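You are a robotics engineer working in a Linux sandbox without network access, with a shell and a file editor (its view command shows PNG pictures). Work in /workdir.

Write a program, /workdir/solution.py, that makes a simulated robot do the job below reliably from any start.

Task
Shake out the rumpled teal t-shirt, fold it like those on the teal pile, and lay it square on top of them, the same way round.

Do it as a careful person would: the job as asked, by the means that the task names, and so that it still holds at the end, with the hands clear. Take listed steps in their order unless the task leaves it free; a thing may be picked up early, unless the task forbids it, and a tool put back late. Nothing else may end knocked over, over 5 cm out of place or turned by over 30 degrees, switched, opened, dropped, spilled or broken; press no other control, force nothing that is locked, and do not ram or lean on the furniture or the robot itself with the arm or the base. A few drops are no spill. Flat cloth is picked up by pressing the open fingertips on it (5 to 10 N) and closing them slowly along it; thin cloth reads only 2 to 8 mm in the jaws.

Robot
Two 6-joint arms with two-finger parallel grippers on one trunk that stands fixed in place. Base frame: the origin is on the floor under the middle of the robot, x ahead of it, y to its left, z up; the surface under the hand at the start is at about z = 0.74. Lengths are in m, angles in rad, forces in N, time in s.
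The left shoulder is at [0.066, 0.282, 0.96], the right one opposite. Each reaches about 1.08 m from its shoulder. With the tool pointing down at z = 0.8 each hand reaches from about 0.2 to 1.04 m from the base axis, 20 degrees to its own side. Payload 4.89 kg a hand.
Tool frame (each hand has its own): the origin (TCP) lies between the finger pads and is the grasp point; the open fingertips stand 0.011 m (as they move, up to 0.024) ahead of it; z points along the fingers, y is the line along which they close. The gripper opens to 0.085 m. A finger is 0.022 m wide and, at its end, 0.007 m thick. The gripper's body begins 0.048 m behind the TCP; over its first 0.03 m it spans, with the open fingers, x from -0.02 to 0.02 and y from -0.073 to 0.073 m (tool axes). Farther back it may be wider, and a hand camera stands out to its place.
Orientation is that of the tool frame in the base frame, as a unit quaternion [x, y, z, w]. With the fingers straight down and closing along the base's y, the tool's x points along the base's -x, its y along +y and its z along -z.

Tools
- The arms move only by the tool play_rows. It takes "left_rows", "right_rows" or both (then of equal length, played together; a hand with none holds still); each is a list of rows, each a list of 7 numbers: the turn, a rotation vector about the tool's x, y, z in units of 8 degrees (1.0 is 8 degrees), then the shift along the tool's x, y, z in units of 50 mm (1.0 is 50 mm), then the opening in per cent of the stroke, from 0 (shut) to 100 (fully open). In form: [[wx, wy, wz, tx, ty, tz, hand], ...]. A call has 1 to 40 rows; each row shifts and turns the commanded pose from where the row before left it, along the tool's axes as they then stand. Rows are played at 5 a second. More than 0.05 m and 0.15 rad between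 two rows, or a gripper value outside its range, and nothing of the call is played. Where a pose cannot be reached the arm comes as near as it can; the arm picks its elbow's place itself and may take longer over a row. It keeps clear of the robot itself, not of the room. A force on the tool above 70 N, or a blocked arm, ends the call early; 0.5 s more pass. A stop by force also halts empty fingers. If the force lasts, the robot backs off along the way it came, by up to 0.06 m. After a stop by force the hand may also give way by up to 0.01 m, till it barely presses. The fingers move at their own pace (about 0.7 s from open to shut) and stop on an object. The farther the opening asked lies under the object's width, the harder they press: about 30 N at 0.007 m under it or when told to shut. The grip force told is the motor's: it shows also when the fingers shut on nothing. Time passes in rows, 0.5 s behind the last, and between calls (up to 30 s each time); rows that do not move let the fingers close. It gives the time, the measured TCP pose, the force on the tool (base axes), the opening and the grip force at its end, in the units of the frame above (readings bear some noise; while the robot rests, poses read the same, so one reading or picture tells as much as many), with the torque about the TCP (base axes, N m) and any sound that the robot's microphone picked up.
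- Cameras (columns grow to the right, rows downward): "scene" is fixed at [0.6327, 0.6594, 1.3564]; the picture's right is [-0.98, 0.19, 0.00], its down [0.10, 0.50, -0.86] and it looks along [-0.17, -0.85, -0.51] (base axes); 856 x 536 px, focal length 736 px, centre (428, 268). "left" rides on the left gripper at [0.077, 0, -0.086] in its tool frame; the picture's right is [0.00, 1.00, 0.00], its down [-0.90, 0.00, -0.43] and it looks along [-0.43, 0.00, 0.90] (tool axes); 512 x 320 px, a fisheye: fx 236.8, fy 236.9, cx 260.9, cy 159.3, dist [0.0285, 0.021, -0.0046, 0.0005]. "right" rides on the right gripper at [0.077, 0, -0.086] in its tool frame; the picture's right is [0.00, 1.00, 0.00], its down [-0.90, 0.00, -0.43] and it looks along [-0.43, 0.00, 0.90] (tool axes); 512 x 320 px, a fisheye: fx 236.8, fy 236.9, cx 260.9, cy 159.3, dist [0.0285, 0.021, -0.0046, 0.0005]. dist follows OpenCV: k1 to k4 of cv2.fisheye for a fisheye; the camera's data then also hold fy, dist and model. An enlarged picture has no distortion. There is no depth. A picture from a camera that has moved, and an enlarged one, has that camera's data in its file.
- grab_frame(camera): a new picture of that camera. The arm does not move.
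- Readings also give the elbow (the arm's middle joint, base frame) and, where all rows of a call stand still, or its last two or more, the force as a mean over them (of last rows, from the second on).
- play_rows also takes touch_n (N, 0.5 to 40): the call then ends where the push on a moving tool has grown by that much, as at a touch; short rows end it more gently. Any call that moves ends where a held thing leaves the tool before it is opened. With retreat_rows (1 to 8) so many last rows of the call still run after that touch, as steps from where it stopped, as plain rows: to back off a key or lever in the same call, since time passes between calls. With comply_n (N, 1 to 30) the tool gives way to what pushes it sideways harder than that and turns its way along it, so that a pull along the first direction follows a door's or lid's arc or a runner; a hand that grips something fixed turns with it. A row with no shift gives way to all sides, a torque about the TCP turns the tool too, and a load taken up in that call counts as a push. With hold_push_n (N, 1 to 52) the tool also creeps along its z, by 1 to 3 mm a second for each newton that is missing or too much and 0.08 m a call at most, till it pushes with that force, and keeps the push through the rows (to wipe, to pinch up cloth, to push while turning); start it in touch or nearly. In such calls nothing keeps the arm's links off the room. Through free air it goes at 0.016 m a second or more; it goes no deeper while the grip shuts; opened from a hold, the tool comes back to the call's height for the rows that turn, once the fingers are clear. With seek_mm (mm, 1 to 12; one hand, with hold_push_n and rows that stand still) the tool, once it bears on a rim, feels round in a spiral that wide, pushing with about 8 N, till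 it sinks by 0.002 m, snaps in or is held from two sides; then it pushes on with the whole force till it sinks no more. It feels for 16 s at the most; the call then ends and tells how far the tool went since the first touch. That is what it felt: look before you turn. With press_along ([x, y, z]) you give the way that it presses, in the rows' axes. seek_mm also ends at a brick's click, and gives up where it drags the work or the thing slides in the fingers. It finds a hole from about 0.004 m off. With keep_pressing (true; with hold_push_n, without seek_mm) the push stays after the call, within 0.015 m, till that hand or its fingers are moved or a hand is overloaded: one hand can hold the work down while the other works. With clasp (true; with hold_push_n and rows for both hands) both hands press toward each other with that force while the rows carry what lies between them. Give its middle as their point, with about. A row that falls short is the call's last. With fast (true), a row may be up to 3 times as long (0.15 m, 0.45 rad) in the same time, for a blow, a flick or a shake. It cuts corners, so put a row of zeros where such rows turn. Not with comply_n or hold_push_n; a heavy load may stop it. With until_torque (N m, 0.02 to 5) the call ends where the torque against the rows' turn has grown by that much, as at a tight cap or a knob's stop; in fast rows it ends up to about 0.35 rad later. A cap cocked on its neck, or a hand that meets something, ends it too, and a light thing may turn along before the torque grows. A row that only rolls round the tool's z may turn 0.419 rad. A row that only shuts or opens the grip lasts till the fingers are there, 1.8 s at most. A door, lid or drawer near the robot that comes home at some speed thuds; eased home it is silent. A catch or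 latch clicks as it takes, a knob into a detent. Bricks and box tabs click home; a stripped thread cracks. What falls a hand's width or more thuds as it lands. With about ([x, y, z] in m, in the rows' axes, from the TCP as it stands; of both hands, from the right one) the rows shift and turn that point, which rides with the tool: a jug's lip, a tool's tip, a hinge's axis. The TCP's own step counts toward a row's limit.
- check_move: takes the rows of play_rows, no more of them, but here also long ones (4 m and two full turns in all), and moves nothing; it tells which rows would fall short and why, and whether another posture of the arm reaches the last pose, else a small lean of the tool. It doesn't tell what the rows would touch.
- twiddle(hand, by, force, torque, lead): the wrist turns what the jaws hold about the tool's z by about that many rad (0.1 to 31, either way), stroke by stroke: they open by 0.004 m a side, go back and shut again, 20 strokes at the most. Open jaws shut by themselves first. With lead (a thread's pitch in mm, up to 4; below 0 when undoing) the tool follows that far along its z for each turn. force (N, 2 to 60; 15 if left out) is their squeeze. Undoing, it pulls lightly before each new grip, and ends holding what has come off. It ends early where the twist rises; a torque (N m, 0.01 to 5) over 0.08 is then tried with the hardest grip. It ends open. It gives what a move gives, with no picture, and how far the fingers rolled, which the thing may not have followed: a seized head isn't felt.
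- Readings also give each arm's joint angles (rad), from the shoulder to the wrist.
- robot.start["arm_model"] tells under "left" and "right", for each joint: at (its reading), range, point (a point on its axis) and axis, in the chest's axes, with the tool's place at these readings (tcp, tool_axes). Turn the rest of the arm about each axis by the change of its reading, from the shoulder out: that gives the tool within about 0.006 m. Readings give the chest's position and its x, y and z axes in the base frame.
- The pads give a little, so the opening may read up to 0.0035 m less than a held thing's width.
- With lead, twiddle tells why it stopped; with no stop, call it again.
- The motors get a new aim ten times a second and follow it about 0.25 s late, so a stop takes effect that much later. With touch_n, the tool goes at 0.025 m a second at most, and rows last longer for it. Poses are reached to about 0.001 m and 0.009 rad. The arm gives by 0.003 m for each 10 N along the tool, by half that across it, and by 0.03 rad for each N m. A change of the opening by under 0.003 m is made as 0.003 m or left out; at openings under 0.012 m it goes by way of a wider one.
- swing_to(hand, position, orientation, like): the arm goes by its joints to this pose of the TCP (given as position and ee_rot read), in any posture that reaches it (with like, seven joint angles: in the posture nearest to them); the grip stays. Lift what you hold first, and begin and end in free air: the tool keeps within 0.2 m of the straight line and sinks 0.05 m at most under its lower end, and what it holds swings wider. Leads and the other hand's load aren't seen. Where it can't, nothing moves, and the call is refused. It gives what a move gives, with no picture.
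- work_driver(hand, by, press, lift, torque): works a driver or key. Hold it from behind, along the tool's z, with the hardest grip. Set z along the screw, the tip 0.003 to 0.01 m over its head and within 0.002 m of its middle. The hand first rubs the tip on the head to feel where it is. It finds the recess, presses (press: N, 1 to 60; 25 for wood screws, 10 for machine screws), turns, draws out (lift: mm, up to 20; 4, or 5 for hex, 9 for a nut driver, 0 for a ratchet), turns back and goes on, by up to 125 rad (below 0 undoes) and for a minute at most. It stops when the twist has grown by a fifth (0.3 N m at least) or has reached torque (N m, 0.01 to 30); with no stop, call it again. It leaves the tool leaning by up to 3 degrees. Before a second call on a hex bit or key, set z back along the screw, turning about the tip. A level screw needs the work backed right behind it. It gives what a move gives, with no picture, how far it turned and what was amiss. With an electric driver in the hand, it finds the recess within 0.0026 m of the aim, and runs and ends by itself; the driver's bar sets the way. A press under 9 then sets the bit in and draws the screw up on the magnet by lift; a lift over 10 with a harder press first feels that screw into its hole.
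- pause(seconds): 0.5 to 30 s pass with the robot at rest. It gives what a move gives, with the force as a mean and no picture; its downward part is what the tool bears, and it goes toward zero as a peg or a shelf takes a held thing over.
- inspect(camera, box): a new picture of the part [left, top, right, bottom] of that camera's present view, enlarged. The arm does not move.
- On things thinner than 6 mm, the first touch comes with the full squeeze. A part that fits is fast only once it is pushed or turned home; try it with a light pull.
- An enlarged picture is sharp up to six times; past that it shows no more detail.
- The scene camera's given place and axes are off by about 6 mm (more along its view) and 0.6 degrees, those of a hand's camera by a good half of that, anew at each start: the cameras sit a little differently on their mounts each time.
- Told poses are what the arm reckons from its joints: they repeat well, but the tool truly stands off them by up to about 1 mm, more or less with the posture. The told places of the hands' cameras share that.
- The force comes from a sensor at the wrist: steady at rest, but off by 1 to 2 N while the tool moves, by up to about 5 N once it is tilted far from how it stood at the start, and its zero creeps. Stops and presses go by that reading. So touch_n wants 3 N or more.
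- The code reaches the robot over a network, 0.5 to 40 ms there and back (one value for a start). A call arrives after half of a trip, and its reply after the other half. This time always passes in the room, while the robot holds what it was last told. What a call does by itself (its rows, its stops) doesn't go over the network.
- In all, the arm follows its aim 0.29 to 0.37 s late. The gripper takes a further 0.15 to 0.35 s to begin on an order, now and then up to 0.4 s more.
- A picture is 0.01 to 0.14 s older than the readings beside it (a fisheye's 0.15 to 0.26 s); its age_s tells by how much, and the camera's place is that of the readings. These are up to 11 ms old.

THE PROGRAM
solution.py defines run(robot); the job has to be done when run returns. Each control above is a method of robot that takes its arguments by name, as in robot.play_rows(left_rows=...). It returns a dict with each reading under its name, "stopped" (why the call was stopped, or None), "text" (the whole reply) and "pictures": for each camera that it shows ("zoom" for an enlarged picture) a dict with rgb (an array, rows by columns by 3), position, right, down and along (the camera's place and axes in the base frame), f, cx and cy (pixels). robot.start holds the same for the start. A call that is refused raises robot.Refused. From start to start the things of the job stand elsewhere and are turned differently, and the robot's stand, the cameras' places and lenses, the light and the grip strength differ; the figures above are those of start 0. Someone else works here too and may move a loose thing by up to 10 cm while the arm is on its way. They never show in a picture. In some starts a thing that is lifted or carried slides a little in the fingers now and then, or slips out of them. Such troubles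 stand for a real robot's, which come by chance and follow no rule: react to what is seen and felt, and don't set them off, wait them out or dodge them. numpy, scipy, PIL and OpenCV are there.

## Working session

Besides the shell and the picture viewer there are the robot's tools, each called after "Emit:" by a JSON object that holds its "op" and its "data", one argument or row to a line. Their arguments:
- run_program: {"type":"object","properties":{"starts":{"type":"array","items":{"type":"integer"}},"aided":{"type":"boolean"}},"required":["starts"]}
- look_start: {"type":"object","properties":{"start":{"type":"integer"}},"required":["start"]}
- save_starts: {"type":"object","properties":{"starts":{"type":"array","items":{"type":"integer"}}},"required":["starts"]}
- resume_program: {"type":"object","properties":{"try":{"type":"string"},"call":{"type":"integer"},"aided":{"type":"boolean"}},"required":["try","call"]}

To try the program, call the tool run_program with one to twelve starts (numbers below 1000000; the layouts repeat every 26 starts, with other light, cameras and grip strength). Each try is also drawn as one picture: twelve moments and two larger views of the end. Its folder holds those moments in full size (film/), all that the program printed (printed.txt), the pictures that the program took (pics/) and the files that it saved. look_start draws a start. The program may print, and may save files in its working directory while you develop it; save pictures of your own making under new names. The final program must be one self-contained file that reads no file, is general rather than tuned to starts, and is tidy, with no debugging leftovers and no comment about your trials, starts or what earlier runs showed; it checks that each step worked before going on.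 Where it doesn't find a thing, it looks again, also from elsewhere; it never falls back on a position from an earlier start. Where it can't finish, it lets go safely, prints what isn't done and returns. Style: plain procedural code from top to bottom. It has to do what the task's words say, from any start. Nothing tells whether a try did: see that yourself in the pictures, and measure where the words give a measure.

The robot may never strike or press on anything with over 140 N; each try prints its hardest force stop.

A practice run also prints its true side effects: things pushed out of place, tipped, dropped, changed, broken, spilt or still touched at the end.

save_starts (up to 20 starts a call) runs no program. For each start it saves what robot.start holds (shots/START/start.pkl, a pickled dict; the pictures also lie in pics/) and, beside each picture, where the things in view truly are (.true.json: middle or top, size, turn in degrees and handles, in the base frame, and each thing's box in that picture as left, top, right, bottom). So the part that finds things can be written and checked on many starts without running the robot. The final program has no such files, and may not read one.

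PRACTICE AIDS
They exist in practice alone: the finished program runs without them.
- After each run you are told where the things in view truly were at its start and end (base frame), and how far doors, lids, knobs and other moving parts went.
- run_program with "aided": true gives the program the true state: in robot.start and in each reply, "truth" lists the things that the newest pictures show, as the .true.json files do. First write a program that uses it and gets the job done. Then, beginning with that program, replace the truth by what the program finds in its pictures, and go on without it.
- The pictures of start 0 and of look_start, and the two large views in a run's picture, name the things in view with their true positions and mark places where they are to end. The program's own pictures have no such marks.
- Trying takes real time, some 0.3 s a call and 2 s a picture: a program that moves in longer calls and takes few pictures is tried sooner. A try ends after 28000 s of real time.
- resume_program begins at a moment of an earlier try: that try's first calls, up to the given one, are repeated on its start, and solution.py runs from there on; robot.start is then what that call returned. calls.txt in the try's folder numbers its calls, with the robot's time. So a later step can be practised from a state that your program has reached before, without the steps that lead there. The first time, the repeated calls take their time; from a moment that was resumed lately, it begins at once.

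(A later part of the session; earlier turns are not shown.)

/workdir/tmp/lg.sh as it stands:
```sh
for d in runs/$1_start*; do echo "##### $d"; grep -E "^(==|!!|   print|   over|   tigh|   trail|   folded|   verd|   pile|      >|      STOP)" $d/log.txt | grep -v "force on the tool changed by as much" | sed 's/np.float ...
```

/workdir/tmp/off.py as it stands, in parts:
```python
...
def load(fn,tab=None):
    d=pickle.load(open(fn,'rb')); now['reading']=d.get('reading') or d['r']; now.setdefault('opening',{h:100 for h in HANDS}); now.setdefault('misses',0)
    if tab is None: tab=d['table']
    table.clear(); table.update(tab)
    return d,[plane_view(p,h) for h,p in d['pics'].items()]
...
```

```bash
cd /workdir; ls runs/016_start6; cut -c1-200 runs/016_start6/log.txt | tail -70; grep -n "^def " runs/016_start6/solution.py | tail -22
```

```text
005_look.pkl
021_look.pkl
036_look.pkl
042_look.pkl
calls.txt
film
film.png
log.txt
pics
printed.txt
solution.py
  2 push[14] t=6.0 R8 | l [0.596, 0.434, 1.023] F[0.6, -0.2, 0.3] w0.0852 g0.0 | r [0.698, -0.465, 0.755] F[-0.2, -1.5, 2.0] w0.0852 g0.5
      T [[0.651, 0.045, 0.795], [0.732, 0.086, 0.741], [0.676, 0.047, 0.741], [0.623, 0.179, 0.741]] [0.647, 0.095, 0.744] 0.13
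  3 free[5] t=8.6 R15 | l [0.596, 0.434, 1.024] F[0.6, -0.1, 0.3] w0.0852 g0.0 | r [0.697, -0.497, 0.874] F[-0.1, 0.1, -0.4] w0.0852 g0.1
      T [[0.651, 0.045, 0.795], [0.732, 0.086, 0.741], [0.676, 0.047, 0.741], [0.623, 0.179, 0.741]] [0.647, 0.095, 0.744] 0.13
  4 look[4] t=10.2 R19 | l [0.596, 0.435, 1.023] F[0.3, -0.1, 0.3] w0.0852 g0.0 | r [0.602, -0.308, 1.32] F[0.1, 0.7, -0.4] w0.0852 g0.1
      T [[0.651, 0.045, 0.795], [0.732, 0.086, 0.741], [0.676, 0.047, 0.741], [0.623, 0.179, 0.741]] [0.647, 0.095, 0.744] 0.13
  7 beside[5] t=12.3 R25 | l [0.722, -0.126, 0.875] F[1.1, 0.0, 0.1] w0.0852 g0.0 | r [0.672, -0.495, 0.875] F[0.1, 0.3, 0.0] w0.0852 g0.0
      T [[0.651, 0.045, 0.795], [0.732, 0.086, 0.741], [0.676, 0.047, 0.741], [0.623, 0.179, 0.741]] [0.647, 0.095, 0.744] 0.13
  8 down[7] t=14.4 R28 | l [0.724, -0.148, 0.755] F[0.8, -0.3, 0.2] w0.0852 g0.1 | r [0.674, -0.471, 0.754] F[0.3, 0.3, -0.4] w0.0852 g0.2
      T [[0.651, 0.045, 0.795], [0.732, 0.086, 0.741], [0.676, 0.047, 0.741], [0.623, 0.179, 0.741]] [0.647, 0.095, 0.744] 0.13
  9 clamp[1] t=15.7 R29 | l [0.723, -0.152, 0.755] F[1.1, 0.1, 0.7] w0.0852 g0.0 | r [0.673, -0.469, 0.756] F[-0.2, 0.2, -0.3] w0.0852 g0.1
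      T [[0.651, 0.045, 0.795], [0.732, 0.086, 0.741], [0.676, 0.047, 0.741], [0.623, 0.179, 0.741]] [0.647, 0.095, 0.744] 0.13
 10 clamp[1] t=16.6 R31 | l [0.723, -0.152, 0.755] F[1.0, 0.0, 0.0] w0.0852 g0.2 | r [0.673, -0.467, 0.755] F[-0.3, 0.0, 0.1] w0.0852 g0.1
      T [[0.651, 0.045, 0.795], [0.732, 0.086, 0.741], [0.676, 0.047, 0.741], [0.623, 0.179, 0.741]] [0.647, 0.095, 0.744] 0.13
 11 clamp[1] t=17.5 R32 | l [0.724, -0.154, 0.755] F[0.9, 0.6, 0.6] w0.0852 g0.1 | r [0.674, -0.467, 0.755] F[0.3, 0.2, -0.6] w0.0852 g0.1
      T [[0.651, 0.045, 0.795], [0.732, 0.086, 0.741], [0.676, 0.047, 0.741], [0.623, 0.179, 0.741]] [0.647, 0.095, 0.744] 0.13
 12 clamp[1] t=18.4 R33 | l [0.723, -0.155, 0.755] F[0.3, 0.8, 0.2] w0.0852 g0.0 | r [0.673, -0.465, 0.755] F[-0.5, -0.8, -0.2] w0.0852 g0.0
      T [[0.651, 0.045, 0.795], [0.732, 0.086, 0.741], [0.676, 0.047, 0.741], [0.623, 0.179, 0.741]] [0.647, 0.095, 0.744] 0.13
 13 clamp[1] t=19.3 R36 | l [0.724, -0.156, 0.755] F[1.5, 3.4, 0.0] w0.0852 g0.1 | r [0.672, -0.464, 0.754] F[-1.0, -3.7, -0.4] w0.0852 g0.1
      T [[0.651, 0.045, 0.795], [0.732, 0.086, 0.741], [0.676, 0.047, 0.741], [0.623, 0.179, 0.741]] [0.647, 0.095, 0.744] 0.13
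 14 clamp[1] t=20.2 R37 | l [0.724, -0.156, 0.754] F[2.6, 7.1, 0.8] w0.0852 g0.3 | r [0.672, -0.464, 0.755] F[-2.0, -8.0, -0.5] w0.0852 g0.1
      T [[0.651, 0.045, 0.795], [0.732, 0.086, 0.741], [0.676, 0.047, 0.741], [0.623, 0.179, 0.741]] [0.647, 0.095, 0.744] 0.13
clear -0.0034999999999999996
 15 turn[6] t=22.1 R45 | l [0.62, -0.158, 0.754] F[-2.0, 12.2, 0.3] w0.0852 g0.4 | r [0.732, -0.448, 0.756] F[3.0, -11.3, -1.5] w0.0852 g0.0
      T [[0.651, 0.045, 0.795], [0.732, 0.086, 0.741], [0.676, 0.047, 0.741], [0.623, 0.179, 0.741]] [0.647, 0.095, 0.744] 0.13
 16 turn[6] t=24.0 R52 | l [0.53, -0.199, 0.754] F[-9.6, 8.6, -0.6] w0.0852 g0.0 | r [0.773, -0.393, 0.756] F[9.6, -8.6, -1.6] w0.0855 g0.0
      T [[0.651, 0.045, 0.795], [0.732, 0.086, 0.741], [0.676, 0.047, 0.741], [0.623, 0.179, 0.741]] [0.647, 0.095, 0.744] 0.13
 17 turn[6] t=25.9 R55 | l [0.475, -0.267, 0.756] F[-14.5, 3.5, -0.9] w0.0852 g0.1 | r [0.782, -0.313, 0.756] F[15.6, -2.5, -1.4] w0.0855 g0.1
      T [[0.651, 0.045, 0.795], [0.732, 0.086, 0.741], [0.676, 0.047, 0.741], [0.623, 0.179, 0.741]] [0.647, 0.095, 0.744] 0.13
 18 free[5] t=27.6 R57 | l [0.45, -0.265, 0.862] F[0.0, -0.4, -0.1] w0.0852 g0.1 | r [0.811, -0.313, 0.873] F[0.1, 0.1, -0.7] w0.0852 g0.1
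      T [[0.651, 0.045, 0.795], [0.732, 0.086, 0.741], [0.676, 0.047, 0.741], [0.623, 0.179, 0.741]] [0.647, 0.095, 0.744] 0.13
      > left hand out of reach, approached as far as the arm can: row 5 (row 5: the arm would meet the other arm; short by 0.015 m and 0.0 rad)
 19 look[6] t=29.8 R60 | l [0.601, 0.351, 1.318] F[-0.3, -0.6, 0.5] w0.0852 g0.1 | r [0.602, -0.31, 1.321] F[0.3, 0.0, 0.2] w0.0852 g0.0
      T [[0.651, 0.045, 0.795], [0.732, 0.086, 0.741], [0.676, 0.047, 0.741], [0.623, 0.179, 0.741]] [0.647, 0.095, 0.744] 0.13
 23 beside[6] t=31.9 R67 | l [0.446, -0.264, 0.874] F[0.2, -0.4, 0.1] w0.0852 g0.1 | r [0.803, -0.315, 0.897] F[0.1, -0.8, -0.9] w0.0852 g0.1
      T [[0.651, 0.045, 0.795], [0.732, 0.086, 0.741], [0.676, 0.047, 0.741], [0.623, 0.179, 0.741]] [0.647, 0.095, 0.744] 0.13
      > right hand out of reach, approached as far as the arm can: row 6 (row 6: the arm would meet the other arm; short by 0.025 m and 0.0 rad)
 24 down[7] t=34.0 R70 | l [0.469, -0.267, 0.755] F[0.9, -0.4, -0.2] w0.0852 g0.0 | r [0.792, -0.315, 0.755] F[0.1, 0.3, -0.1] w0.0852 g0.0
      T [[0.651, 0.045, 0.795], [0.732, 0.086, 0.741], [0.676, 0.047, 0.741], [0.623, 0.179, 0.741]] [0.647, 0.095, 0.744] 0.13
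 25 clamp[1] t=34.9 R71 | l [0.47, -0.264, 0.755] F[0.2, -0.2, -0.1] w0.0852 g0.1 | r [0.789, -0.315, 0.755] F[0.7, 0.3, -0.8] w0.0852 g0.1
      T [[0.651, 0.045, 0.795], [0.732, 0.086, 0.741], [0.676, 0.047, 0.741], [0.623, 0.179, 0.741]] [0.647, 0.095, 0.744] 0.13
 26 clamp[1] t=35.8 R72 | l [0.472, -0.265, 0.755] F[0.2, 0.0, 0.3] w0.0852 g0.1 | r [0.788, -0.315, 0.755] F[0.0, 0.3, -0.4] w0.0852 g0.0
      T [[0.651, 0.045, 0.795], [0.732, 0.086, 0.741], [0.676, 0.047, 0.741], [0.623, 0.179, 0.741]] [0.647, 0.095, 0.744] 0.13
 27 clamp[1] t=36.7 R74 | l [0.474, -0.266, 0.755] F[0.3, 0.1, -0.2] w0.0852 g0.0 | r [0.786, -0.316, 0.756] F[0.7, 0.1, -0.5] w0.0852 g0.0
      T [[0.651, 0.045, 0.795], [0.732, 0.086, 0.741], [0.676, 0.047, 0.741], [0.623, 0.179, 0.741]] [0.647, 0.095, 0.744] 0.13
 28 clamp[1] t=37.6 R75 | l [0.475, -0.265, 0.755] F[0.1, -0.1, 0.2] w0.0852 g0.1 | r [0.785, -0.315, 0.754] F[0.7, -0.1, -0.6] w0.0852 g0.1
      T [[0.651, 0.045, 0.795], [0.732, 0.086, 0.741], [0.676, 0.047, 0.741], [0.623, 0.179, 0.741]] [0.647, 0.095, 0.744] 0.13
 29 clamp[1] t=38.5 R77 | l [0.476, -0.264, 0.755] F[-3.1, 0.0, 0.9] w0.0852 g0.3 | r [0.784, -0.315, 0.755] F[3.5, 0.1, -1.4] w0.0852 g0.0
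      T [[0.651, 0.045, 0.795], [0.732, 0.086, 0.741], [0.676, 0.047, 0.741], [0.623, 0.179, 0.741]] [0.647, 0.095, 0.744] 0.13
 30 clamp[1] t=39.5 R78 | l [0.476, -0.265, 0.755] F[-8.7, 0.5, 1.2] w0.0852 g0.1 | r [0.784, -0.316, 0.756] F[9.0, -1.3, -1.6] w0.0852 g0.0
      T [[0.651, 0.045, 0.795], [0.732, 0.086, 0.741], [0.676, 0.047, 0.741], [0.623, 0.179, 0.741]] [0.647, 0.095, 0.744] 0.13
clear -0.0034999999999999996
 31 turn[6] t=41.4 R81 | l [0.533, -0.199, 0.754] F[-13.9, 8.8, 3.4] w0.0852 g0.9 | r [0.773, -0.396, 0.755] F[12.5, -8.1, -1.1] w0.0852 g0.0
      T [[0.651, 0.045, 0.795], [0.732, 0.086, 0.741], [0.676, 0.047, 0.741], [0.623, 0.179, 0.741]] [0.647, 0.095, 0.744] 0.13
 32 turn[6] t=43.3 R85 | l [0.624, -0.157, 0.755] F[-8.1, 13.8, -0.4] w0.0852 g0.3 | r [0.73, -0.45, 0.755] F[8.4, -14.7, -1.7] w0.0855 g0.2
      T [[0.651, 0.045, 0.795], [0.732, 0.086, 0.741], [0.676, 0.047, 0.741], [0.623, 0.179, 0.741]] [0.647, 0.095, 0.744] 0.13
 33 turn[6] t=45.3 R92 | l [0.726, -0.157, 0.757] F[-0.6, 16.0, -0.8] w0.0852 g0.5 | r [0.671, -0.464, 0.755] F[0.6, -16.5, -0.4] w0.0852 g0.2
      T [[0.651, 0.045, 0.795], [0.732, 0.086, 0.741], [0.676, 0.047, 0.741], [0.623, 0.179, 0.741]] [0.647, 0.095, 0.744] 0.13
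 34 free[5] t=47.0 R93 | l [0.721, -0.13, 0.876] F[0.2, -0.7, 0.4] w0.0852 g0.0 | r [0.673, -0.49, 0.874] F[0.0, 0.4, -0.5] w0.0852 g0.0
      T [[0.651, 0.045, 0.795], [0.732, 0.086, 0.741], [0.676, 0.047, 0.741], [0.623, 0.179, 0.741]] [0.647, 0.095, 0.744] 0.13
 35 look[5] t=49.6 R97 | l [0.599, 0.349, 1.32] F[0.6, -0.2, 0.3] w0.0852 g0.0 | r [0.601, -0.312, 1.321] F[0.2, 0.4, -0.9] w0.0852 g0.1
      T [[0.651, 0.045, 0.795], [0.732, 0.086, 0.741], [0.676, 0.047, 0.741], [0.623, 0.179, 0.741]] [0.647, 0.095, 0.744] 0.13
 38 beside[4] t=51.3 R102 | l [0.599, 0.35, 1.321] F[0.0, 0.0, 0.8] w0.0852 g0.1 | r [0.697, -0.124, 0.876] F[0.6, 0.8, -0.5] w0.0852 g0.1
      T [[0.651, 0.045, 0.795], [0.732, 0.086, 0.741], [0.676, 0.047, 0.741], [0.623, 0.179, 0.741]] [0.647, 0.095, 0.744] 0.13
 39 push[14] t=55.7 R113 | l [0.6, 0.35, 1.32] F[0.1, -0.1, 0.2] w0.0852 g0.2 | r [0.7, -0.275, 0.753] F[0.2, -0.1, -0.7] w0.0852 g0.1
      T [[0.651, 0.045, 0.795], [0.732, 0.086, 0.741], [0.676, 0.047, 0.741], [0.623, 0.179, 0.741]] [0.647, 0.095, 0.744] 0.13
 40 free[5] t=57.4 R116 | l [0.6, 0.35, 1.32] F[0.1, -0.4, 0.3] w0.0852 g0.1 | r [0.698, -0.247, 0.875] F[0.3, -0.5, -0.2] w0.0852 g0.0
      T [[0.651, 0.045, 0.795], [0.732, 0.086, 0.741], [0.676, 0.047, 0.741], [0.623, 0.179, 0.741]] [0.647, 0.095, 0.744] 0.13
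 41 look[4] t=59.0 R117 | l [0.6, 0.349, 1.321] F[0.6, -0.5, 0.0] w0.0852 g0.0 | r [0.602, -0.432, 1.319] F[0.0, 0.3, -0.5] w0.0852 g0.0
      T [[0.651, 0.045, 0.795], [0.732, 0.086, 0.741], [0.676, 0.047, 0.741], [0.623, 0.179, 0.741]] [0.647, 0.095, 0.744] 0.13
263:def pinch(spots,bite=0.035,margin=0.015,floor=TOP,**kw):
275:def look_pose(h,y=None,x=None):
281:def look():
285:def let_go(outward,wipe=0.05,wide=50):
288:def hang_and_trail(h,drop=False):
306:def abreast(span,x,z,y=None): return {h:np.array([x,(W['mid'] if y is None else y)+SIDE[h]*span/2,z]) for h in HANDS}
307:def both(points,like,**kw):
310:def farthest(span,z): return next(x for x in np.arange(W['far']-0.08,0.3,-0.01) if pitch_for(abreast(span,x,z),0) is not None)
311:def nearest(span,least): return next(x for x in np.arange(least,1,0.01) if all(fits(h,p,aim(0,-20)) for h,p in abreast(span,x,TOP+0.035).items()))
312:def shake(span,x,z):
315:def lay_away(span,drop):
321:def tighten(most):
325:def lay_toward(span,drop,least,shaken):
338:def pinch_pair(a,b,**kw):
342:def study(m,vs,folded=()):
348:def ends_of(m,f,u0,v0,u1,v1):
351:def heading(a): return np.array([np.cos(a),np.sin(a)])
352:def beside(h,f,s,clear,lift=0,along=0):
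355:def astride(f,clear,lift=0,**kw): return dict({h:beside(h,f,SIDE[h],clear,lift,0.025*SIDE[h]) for h in HANDS},**kw)
356:def push_pile(f,y):
363:def turn_pile(f,g):
375:def run(robot):
```

```bash
cd /workdir; sh tmp/lg.sh 021 | cut -c1-230; FIT=o python3 tmp/sh.py 0.85 5 021:39 021:26
```

```text
##### runs/021_start26
 P 0.0
== corners 11 ['left'] trail 0.613 trail 0.786 tighten 0.730 P 0.0
== corners 36 ['right'] trail 0.799 tighten 0.758 P 0.003
== corners 55 ['left'] trail 0.719 tighten 0.675 P 0.0
== corners 74 ['right'] trail 0.797 tighten 0.729 P 0.0
== corners 93 ['left'] trail 0.778 tighten 0.762 P 0.009
== shoulders 110 tighten 0.613 P 0.005
== shoulders 130
!! next_step a place is out of reach [('shoulders', 738), ('pinch', 563), ('pinch_poses', 555)] P 0.005
== shoulders 134
!! next_step a place is out of reach [('shoulders', 738), ('pinch', 563), ('pinch_poses', 555)] P 0.005
== shoulders 138
!! next_step a place is out of reach [('shoulders', 738), ('pinch', 563), ('pinch_poses', 555)] P 0.005
== corners 144 ['left'] trail 0.771 tighten 0.703 P 0.010
== shoulders 161 tighten 0.597 P 0.007
== turn_over 181 [0.135]
##### runs/021_start29
 P 0.0
== corners 11 ['left'] trail 0.672 tighten 0.674 P 0.0
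== shoulders 28 tighten 0.602 P 0.0
== turn_over 48 [0.175] P 0.005
== turn_over 60 [0.135] P 0.0
== fold_near_side 72 P 0.0 verdict strip_frame False overhang 0.007
== fold_collar_over 81
!! next_step the cloth's edge is not where it was expected [('fold_collar_over', 868), ('end_of', 829), ('edge', 331)]
== corners 86 ['right'] trail 0.772 tighten 0.707 P 0.0
== shoulders 103 tighten 0.576 P 0.0
== corners 125 ['right'] trail 0.722 tighten 0.667 P 0.002
== corners 144 ['left'] trail 0.805 tighten 0.762 P 0.006
== shoulders 161
##### runs/021_start35
 P 0.0
== corners 11 ['left'] trail 0.695 tighten 0.714 P 0.0
== shoulders 28 tighten 0.605 P 0.0
== turn_over 48 [0.175] P 0.005
== turn_over 60 [0.135] P 0.0
== fold_near_side 72 P 0.0 verdict strip_frame False overhang 0.001
== fold_collar_over 81 P 0.010 folded_frame (([0.555, 0.272, 3.243]), (0.273), (0.321)) verdict is_neat False folded_frame (([0.555, 0.272, 3.243]), (0.273), (0.321)) overhang 0.008 folded_frame (([0.561, 0.279, 3.204]), (0.273), 
== push_pile 98 [(-0.166)] pile [ 0.423 -0.163 1.639]
== turn_pile 106 pile [ 0.585 -0.107 3.085]
== turn_pile 122 pile [ 0.585 -0.107 3.181]
== draw_onto_pile 138 [(0.273), (0.323)] pile [ 0.584 -0.109 3.176] folded_frame (([0.556, 0.281, 3.315]), (0.263), (0.323))
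== draw_onto_pile 146 [(0.273), (0.323)] pile [ 0.585 -0.104 3.182] pile [ 0.589 -0.108 3.188 ]
== turn_pile 156
 STOP stopped in row 6 (right hand): the force on the tool passed its limit at 77 N (the readings are from after the
!! move_pile stopped in row 6 (right hand): the force on the tool passed its limit at 77 N (the readings are from after the stop); the commanded pose is now the measured one [('move_pile', 1
!! move_pile the pile is not where it should be [('move_pile', 1004), ('look_at_pile', 973)]
!! move_pile the pile is not where it should be [('move_pile', 1004), ('look_at_pile', 973)]
!! move_pile the pile is not where it should be [('move_pile', 1004), ('look_at_pile', 973)]
!! move_pile the pile is not where it should be [('move_pile', 1004), ('look_at_pile', 973)]
!! move_pile the pile is not where it should be [('move_pile', 1004), ('look_at_pile', 973)]
!! move_pile the pile is not where it should be [('move_pile', 1004), ('look_at_pile', 973)]
!! stack_shirt the pile is not back in its place: the pile is not where it should be [('stack_shirt', 1099), ('repeat', 1088)]
##### runs/021_start39
 P 0.0
== corners 11 ['left'] trail 0.686 tighten 0.701 P 0.0
== corners 30 ['right'] trail 0.768 tighten 0.734 P 0.0
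== corners 49 ['left'] trail 0.769 tighten 0.809 P 0.0
== corners 68 ['left'] trail 0.801 tighten 0.760 P 0.0
== corners 87 ['right'] trail 0.740 tighten 0.697 P 0.0
== corners 106 ['left'] trail 0.781 tighten 0.747 P 0.0
== corners 125 ['left'] trail 0.595 trail 0.693 tighten 0.710 P 0.003
== corners 150 ['right'] trail 0.772 tighten 0.742 P 0.001
== corners 169 ['left'] trail 0.745
##### runs/021_start43
 P 0.0
== corners 11 ['left'] trail 0.680 tighten 0.694 P 0.0
== corners 30 ['left'] trail 0.731 tighten 0.737 P 0.0
== shoulders 47 tighten 0.605 P 0.0
== turn_over 67 [0.175] P 0.007
== turn_over 79 [0.135] P 0.0
== turn_over 91 [0.175] P 0.006
== turn_over 103 [0.135] P 0.0
== corners 117 ['left'] trail 0.808 tighten 0.745 P 0.0
== corners 136 ['left'] trail 0.765 tighten 0.776 P 0.0
== corners 155 ['right'] trail 0.761 tighten 0.714 P 0.002
== corners 174 ['left'] trail 0.799
##### runs/021_start48
 P 0.0
== corners 11 ['left'] trail 0.665 tighten 0.705 P 0.0
== shoulders 28 tighten 0.585 P 0.0
== turn_over 48 [0.175] P 0.006
== turn_over 60 [0.135] P 0.0
== corners 74 ['right'] trail 0.758 tighten 0.735 P 0.008
== shoulders 91 tighten 0.573 P 0.004
== turn_over 111 [0.135] P 6.25e-05
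== fold_near_side 123 P 0.0 verdict strip_frame False overhang -5.445e-05
== fold_collar_over 132
 STOP stopped in row 3 (left hand): the held thing left the tool; the commanded pose is now the measured one
!! next_step stopped in row 3 (left hand): the held thing left the tool; the commanded pose is now the measured one [('fold_collar_over', 864), ('move', 242)]
== corners 135 ['left'] trail 1.041
!! next_step a pinch caught no cloth [('corners', 702), ('pinch', 582)]
== corners 143 ['left'] trail 1.045
!! next_step a pinch caught no cloth [('corners', 702), ('pinch', 582)]
== corners 151 ['left'] trail 1.049
 STOP stopped in row 3 (right hand): the held thing left the tool; the commanded pose is now the measured one
!! next_step stopped in row 3 (right hand): the held thing left the tool; the commanded pose is now the measured one [('corners', 707), ('hang', 610), ('move', 242)]
== corners 158 ['left'] trail 1.067 tighten 0.809 P 0.0
== corners 177 ['right'] trail 0.565
```

View /workdir/tmp/m1.png

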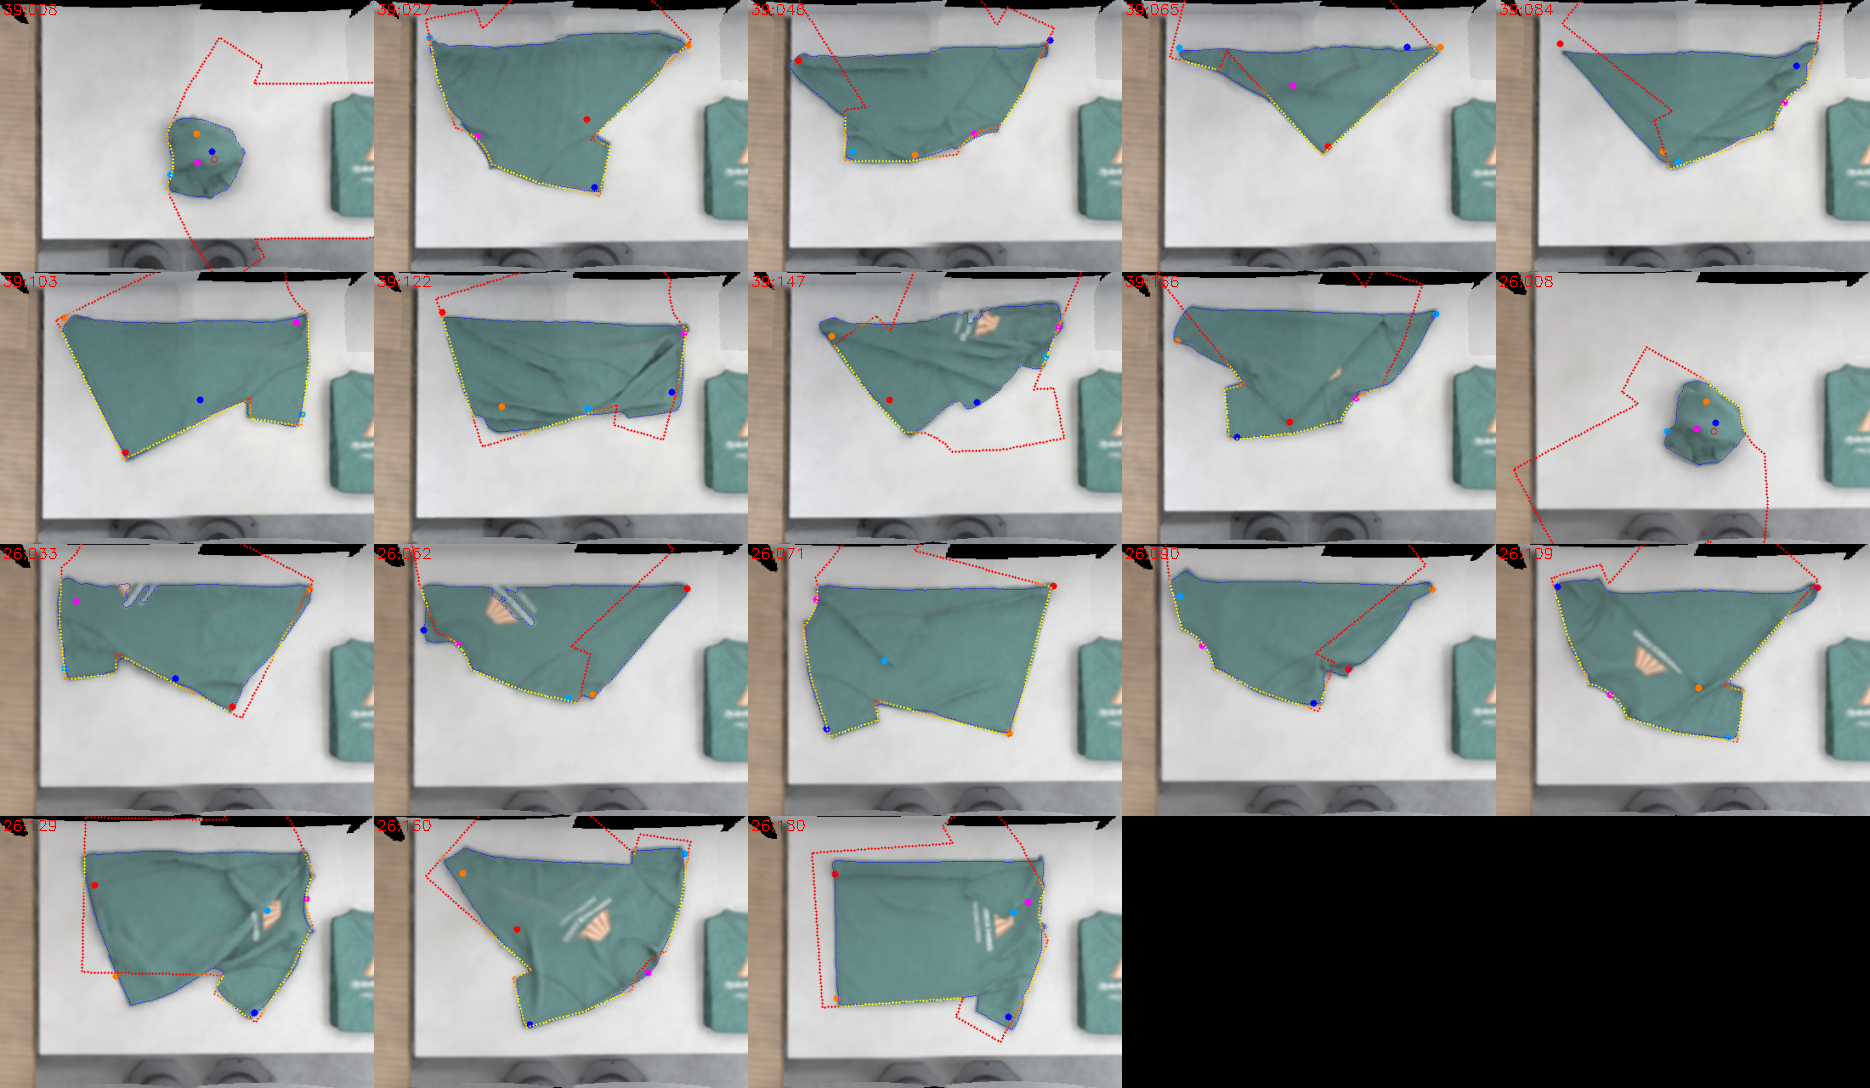

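```bash
cd /workdir; FIT=o python3 tmp/sh.py 0.8 5 021:43 021:29 021:48; cat tmp/mkset.py tmp/t21.py
```

```text
exec(open('/workdir/tmp/off.py').read())
out=[]
for run in sys.argv[2:]:
  for rd in sorted(glob.glob(f'runs/{run}_start*')):
    last=None; fs=sorted(glob.glob(rd+'/*_look.pkl')); tab=None
    if not fs: continue
    try:
      if int(run)<19:
        d,vs=load(fs[0],dict(near=0.1,far=0.9,mid=0)); parts=blobs(vs[0]["teal"]|vs[1]["teal"],0.03)
        measure_table(vs,outline(max(parts,key=lambda p:share(fit(p,folded_pattern()))))); tab=dict(table); tab['pile']=np.r_[tab['near']+0.245,tab['mid']-0.56,np.pi/2]
    except Exception as e: print(rd,'skip',repr(e)); continue
    for fn in fs[1:]:
        d=pickle.load(open(fn,'rb'))
        if len(d['pics'])<2 or not d.get('T'): continue
        r=d.get('reading') or d['r']
        if min(r['left_position'][2],r['right_position'][2])<1.2: continue
        k=np.array(d['T']['own_corners'])
        if last is not None and np.abs(k-last).max()<0.005: continue
        last=k; d,vs=load(fn,tab); m=find_shirt(vs)
        if m is None or area(m)<0.09: continue
        out.append(dict(name=fn[5:-9],mask=np.packbits(m),T=d['T'],table=dict(table),print=print_area(m,vs)))
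pickle.dump(out,open(sys.argv[1],'wb')); print(len(out))
exec(open('/workdir/tmp/off.py').read())
S=[]
for f in sys.argv[1:]: S+=pickle.load(open(f,'rb'))
R=[]
for s in S:
    table.clear(); table.update(s['table']); m=np.unpackbits(s['mask']).reshape(MAP_X.shape)
    if area(m)<0.13 or area(m)>0.235: continue
    mt=fit(m,pattern(OPEN_SIDE,OPEN_SIDE)); nk=np.array(s['T']['neck'][:2])
    err=np.linalg.norm(place(mt[0],(0,0.02))-nk)
    R.append((share(mt),s['name'],area(m),err,share(mt,(-.11,.11),(-1,.05)),share(mt,(-.2,.2),(-1,.08)),min(share(mt,(q*.08,q*.16),(-1,.08)) for q in (1,-1)),max(share(mt,(q*.2,q*1),(-1,.3)) for q in (1,-1)),min(free_shoulder(mt,q) for q in (1,-1)),neck_free(m,mt) and min(free_shoulder(mt,q) for q in (1,-1))>0.095))
for r in sorted(R): print('%-17s'%r[1],'A%.3f'%r[2],'all %.2f'%r[0],'err %.3f'%r[3],'neck %.2f top %.2f minsh %.2f sleeve %.2f free %.2f'%r[4:9],'ACC' if r[9] else '   ','good' if r[3]<0.03 else '')
```

View /workdir/tmp/m1.png

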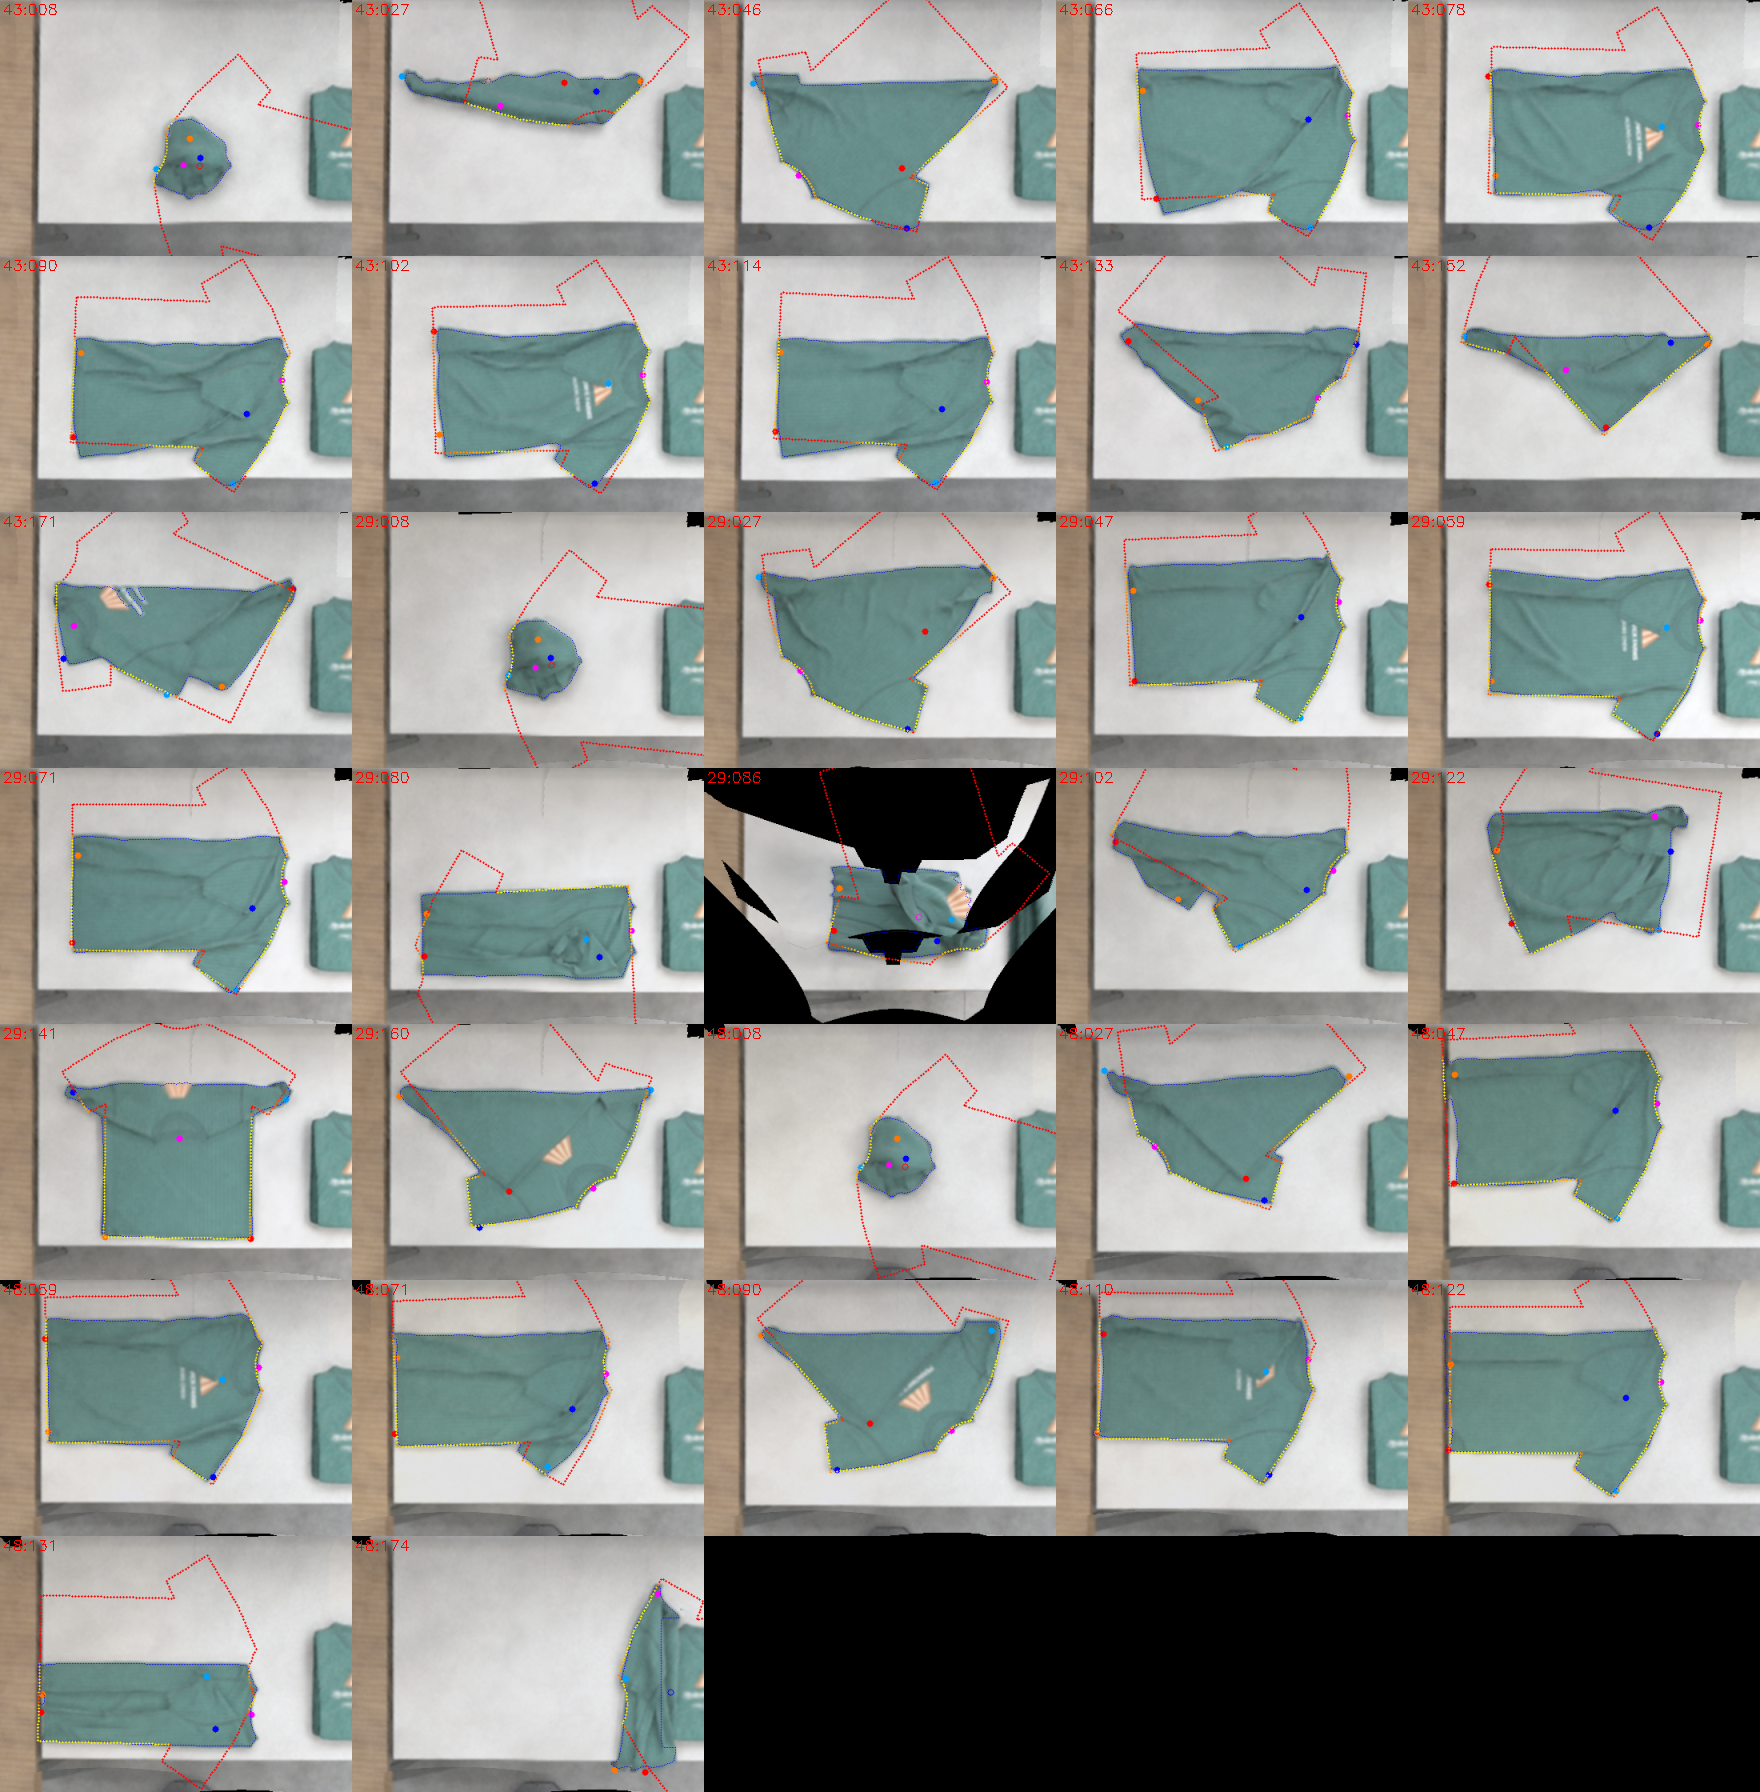

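```bash
cd /workdir; for s in 29 48; do sed -n '/== fold_collar_over/,$p' runs/021_start$s/log.txt | cut -c1-200 | grep -v '^      T' | head -14; grep centred runs/021_start$s/log.txt | head -1; done; python3 - <<'E'
import pickle
for n in (80,92,148):
    d=pickle.load(open(f'/workdir/runs/021_start35/{n:03d}_look.pkl','rb')); print(d['T']); 
print([t for t in d['reading']['truth']] if 'truth' in d['reading'] else d['reading'].keys())
E
ls runs/021_start29/pics | grep png | sed -n 22,36p | tr '\n' ' '; ls runs/021_start48/pics | grep png | sed -n 38,56p | tr '\n' ' '
```

```text
== fold_collar_over 81 []
   pinch {'left': ([0.565, -0.125], 91), 'right': ([0.806, -0.133], 91)}
 82 pinch<fold_collar_over[5] t=153.0 R1523 | l [0.564, -0.117, 0.831] F[0.4, 0.0, 0.1] w0.0471 | r [0.81, -0.125, 0.831] F[0.7, 0.5, 0.0] w0.0471
 83 pinch<fold_collar_over[10] t=156.7 R1578 | l [0.565, -0.099, 0.768] F[0.0, -2.6, 8.4] w0.0008 | r [0.811, -0.105, 0.769] F[1.1, -1.0, 5.6] w0.0057
   yaws [1, 1]
 84 fold_collar_over<next_step[18] t=161.3 R1635 | l [0.559, 0.138, 0.841] F[-0.2, -0.2, 0.2] w0.0004 | r [0.804, 0.125, 0.841] F[0.6, -0.5, 0.3] w0.003
!! next_step the cloth's edge is not where it was expected [('fold_collar_over', 868), ('end_of', 829), ('edge', 331)]
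== spread_by_corners 86 ['right']
 87 trail<spread_by_corners[3] t=163.7 R1660 | l [0.558, 0.138, 0.84] F[0.2, 0.0, -0.2] w0.0851 | r [0.798, 0.124, 1.062] F[0.0, 0.2, -0.8] w0.003
 88 trail<spread_by_corners[11] t=166.7 R1685 | l [0.449, 0.729, 1.149] F[0.2, -0.4, 0.7] w0.0851 | r [0.65, 0.086, 1.578] F[0.8, 0.1, 0.4] w0.003
 89 trail<spread_by_corners[14] t=170.3 R1718 | l [0.598, 0.2, 1.322] F[0.5, 0.4, 0.6] w0.0851 | r [0.655, -0.481, 1.028] F[-0.5, 0.6, 0.4] w0.003
   trail (array([0.665, 0.1  ]), array([-0.11807875, -0.99300423]), np.float64(0.7723330755213297))
   pinch {'left': ([0.665, 0.1], -97)}
 91 pinch<spread_by_corners[4] t=171.9 R1733 | l [0.666, 0.088, 0.833] F[-0.2, -0.4, 0.6] w0.0505 | r [0.655, -0.481, 1.028] F[-0.1, -0.1, 0.0] w0.003
   centred (array([ 0.68436684, -0.159883  ,  0.01458808]), array([0.2865 , 0.279  , 0.269  , 0.264  , 0.2615 , 0.25525, 0.254  ]))
== fold_collar_over 132 []
   pinch {'left': ([0.513, -0.418], 89), 'right': ([0.726, -0.398], 89)}
133 pinch<fold_collar_over[5] t=266.9 R2489 | l [0.506, -0.41, 0.832] F[1.1, 0.6, 1.2] w0.0472 | r [0.729, -0.391, 0.83] F[-0.3, 0.0, 0.4] w0.0468
134 pinch<fold_collar_over[10] t=270.4 R2516 | l [0.506, -0.392, 0.77] F[-0.1, -1.3, 9.2] w0.0012 | r [0.728, -0.372, 0.768] F[0.4, -2.0, 6.6] w0.0036
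   yaws [-1, -1]
135 fold_collar_over<next_step[15] t=271.8 R2532 | l [0.508, -0.329, 0.822] F[0.5, 0.1, 0.3] w0.0008 | r [0.729, -0.315, 0.824] F[0.1, -0.5, -0.3] w0.0032
      STOP stopped in row 3 (left hand): the held thing left the tool; the commanded pose is now the measured one
!! next_step stopped in row 3 (left hand): the held thing left the tool; the commanded pose is now the measured one [('fold_collar_over', 864), ('move', 242)]
== spread_by_corners 135 ['left']
136 trail<spread_by_corners[5] t=274.5 R2549 | l [0.508, -0.327, 1.062] F[0.3, 0.2, -0.1] w0.0008 | r [0.729, -0.315, 0.824] F[0.5, -0.2, 0.0] w0.0852
137 trail<spread_by_corners[11] t=277.4 R2552 | l [0.604, -0.134, 1.578] F[1.0, -0.6, 1.2] w0.0008 | r [0.451, -0.717, 1.15] F[0.0, -0.3, 0.0] w0.0852
138 trail<spread_by_corners[14] t=281.1 R2556 | l [0.604, 0.429, 1.026] F[1.2, 0.4, 2.0] w0.0008 | r [0.6, -0.25, 1.318] F[-0.3, -0.1, 0.0] w0.0852
   trail (array([ 0.5375, -0.42  ]), array([0.12631996, 0.99198955]), np.float64(1.0417571329303266))
   pinch {'right': ([0.538, -0.42], 83)}
   centred (array([ 0.61768658, -0.42017528, -0.01837776]), array([0.25775, 0.25775, 0.254  , 0.2515 , 0.249  , 0.244  , 0.244  ]))
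{'name': 'teal t-shirt', 'centre': [0.558, 0.141, 0.747], 'corners': [[0.426, 0.501, 0.749], [0.443, -0.146, 0.757], [0.696, -0.148, 0.752], [0.691, 0.506, 0.742]], 'top_z': 0.78, 'own_corners': [[0.517, 0.491, 0.75], [0.617, 0.501, 0.746], [0.492, -0.045, 0.747], [0.62, -0.03, 0.766]], 'lies_open': 0.52, 'neck': [0.565, -0.162, 0.742]}
{'name': 'teal t-shirt', 'centre': [0.562, 0.273, 0.753], 'corners': [[0.415, 0.416, 0.745], [0.443, 0.105, 0.759], [0.712, 0.14, 0.756], [0.687, 0.445, 0.754]], 'top_z': 0.784, 'own_corners': [[0.508, 0.413, 0.75], [0.608, 0.434, 0.745], [0.498, 0.332, 0.761], [0.578, 0.25, 0.755]], 'lies_open': 0.26, 'neck': [0.551, 0.445, 0.749]}
{'name': 'teal t-shirt', 'centre': [0.582, -0.108, 0.774], 'corners': [[0.448, 0.046, 0.746], [0.45, -0.263, 0.788], [0.714, -0.249, 0.785], [0.721, 0.054, 0.755]], 'top_z': 0.814, 'own_corners': [[0.541, 0.034, 0.749], [0.642, 0.048, 0.745], [0.523, -0.049, 0.763], [0.591, -0.118, 0.792]], 'lies_open': 0.26, 'neck': [0.587, 0.058, 0.75]}
[{'name': 'teal t-shirt', 'centre': [0.582, -0.108, 0.774], 'corners': [[0.448, 0.046, 0.746], [0.45, -0.263, 0.788], [0.714, -0.249, 0.785], [0.721, 0.054, 0.755]], 'top_z': 0.814, 'own_corners': [[0.541, 0.034, 0.749], [0.642, 0.048, 0.745], [0.523, -0.049, 0.763], [0.591, -0.118, 0.792]], 'lies_open': 0.26, 'neck': [0.587, 0.058, 0.75]}]
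066_scene.png 068_scene.png 072_left.png 073_right.png 074_scene.png 080_scene.png 082_scene.png 085_left.png 086_right.png 087_scene.png 092_scene.png 095_left.png 096_right.png 097_scene.png 102_left.png 118_left.png 125_scene.png 127_scene.png 130_left.png 131_right.png 132_scene.png 137_scene.png 139_scene.png 142_left.png 143_right.png 144_scene.png 148_scene.png 151_left.png 152_right.png 153_scene.png 161_right.png 164_scene.png 169_right.png 173_scene.png 
```

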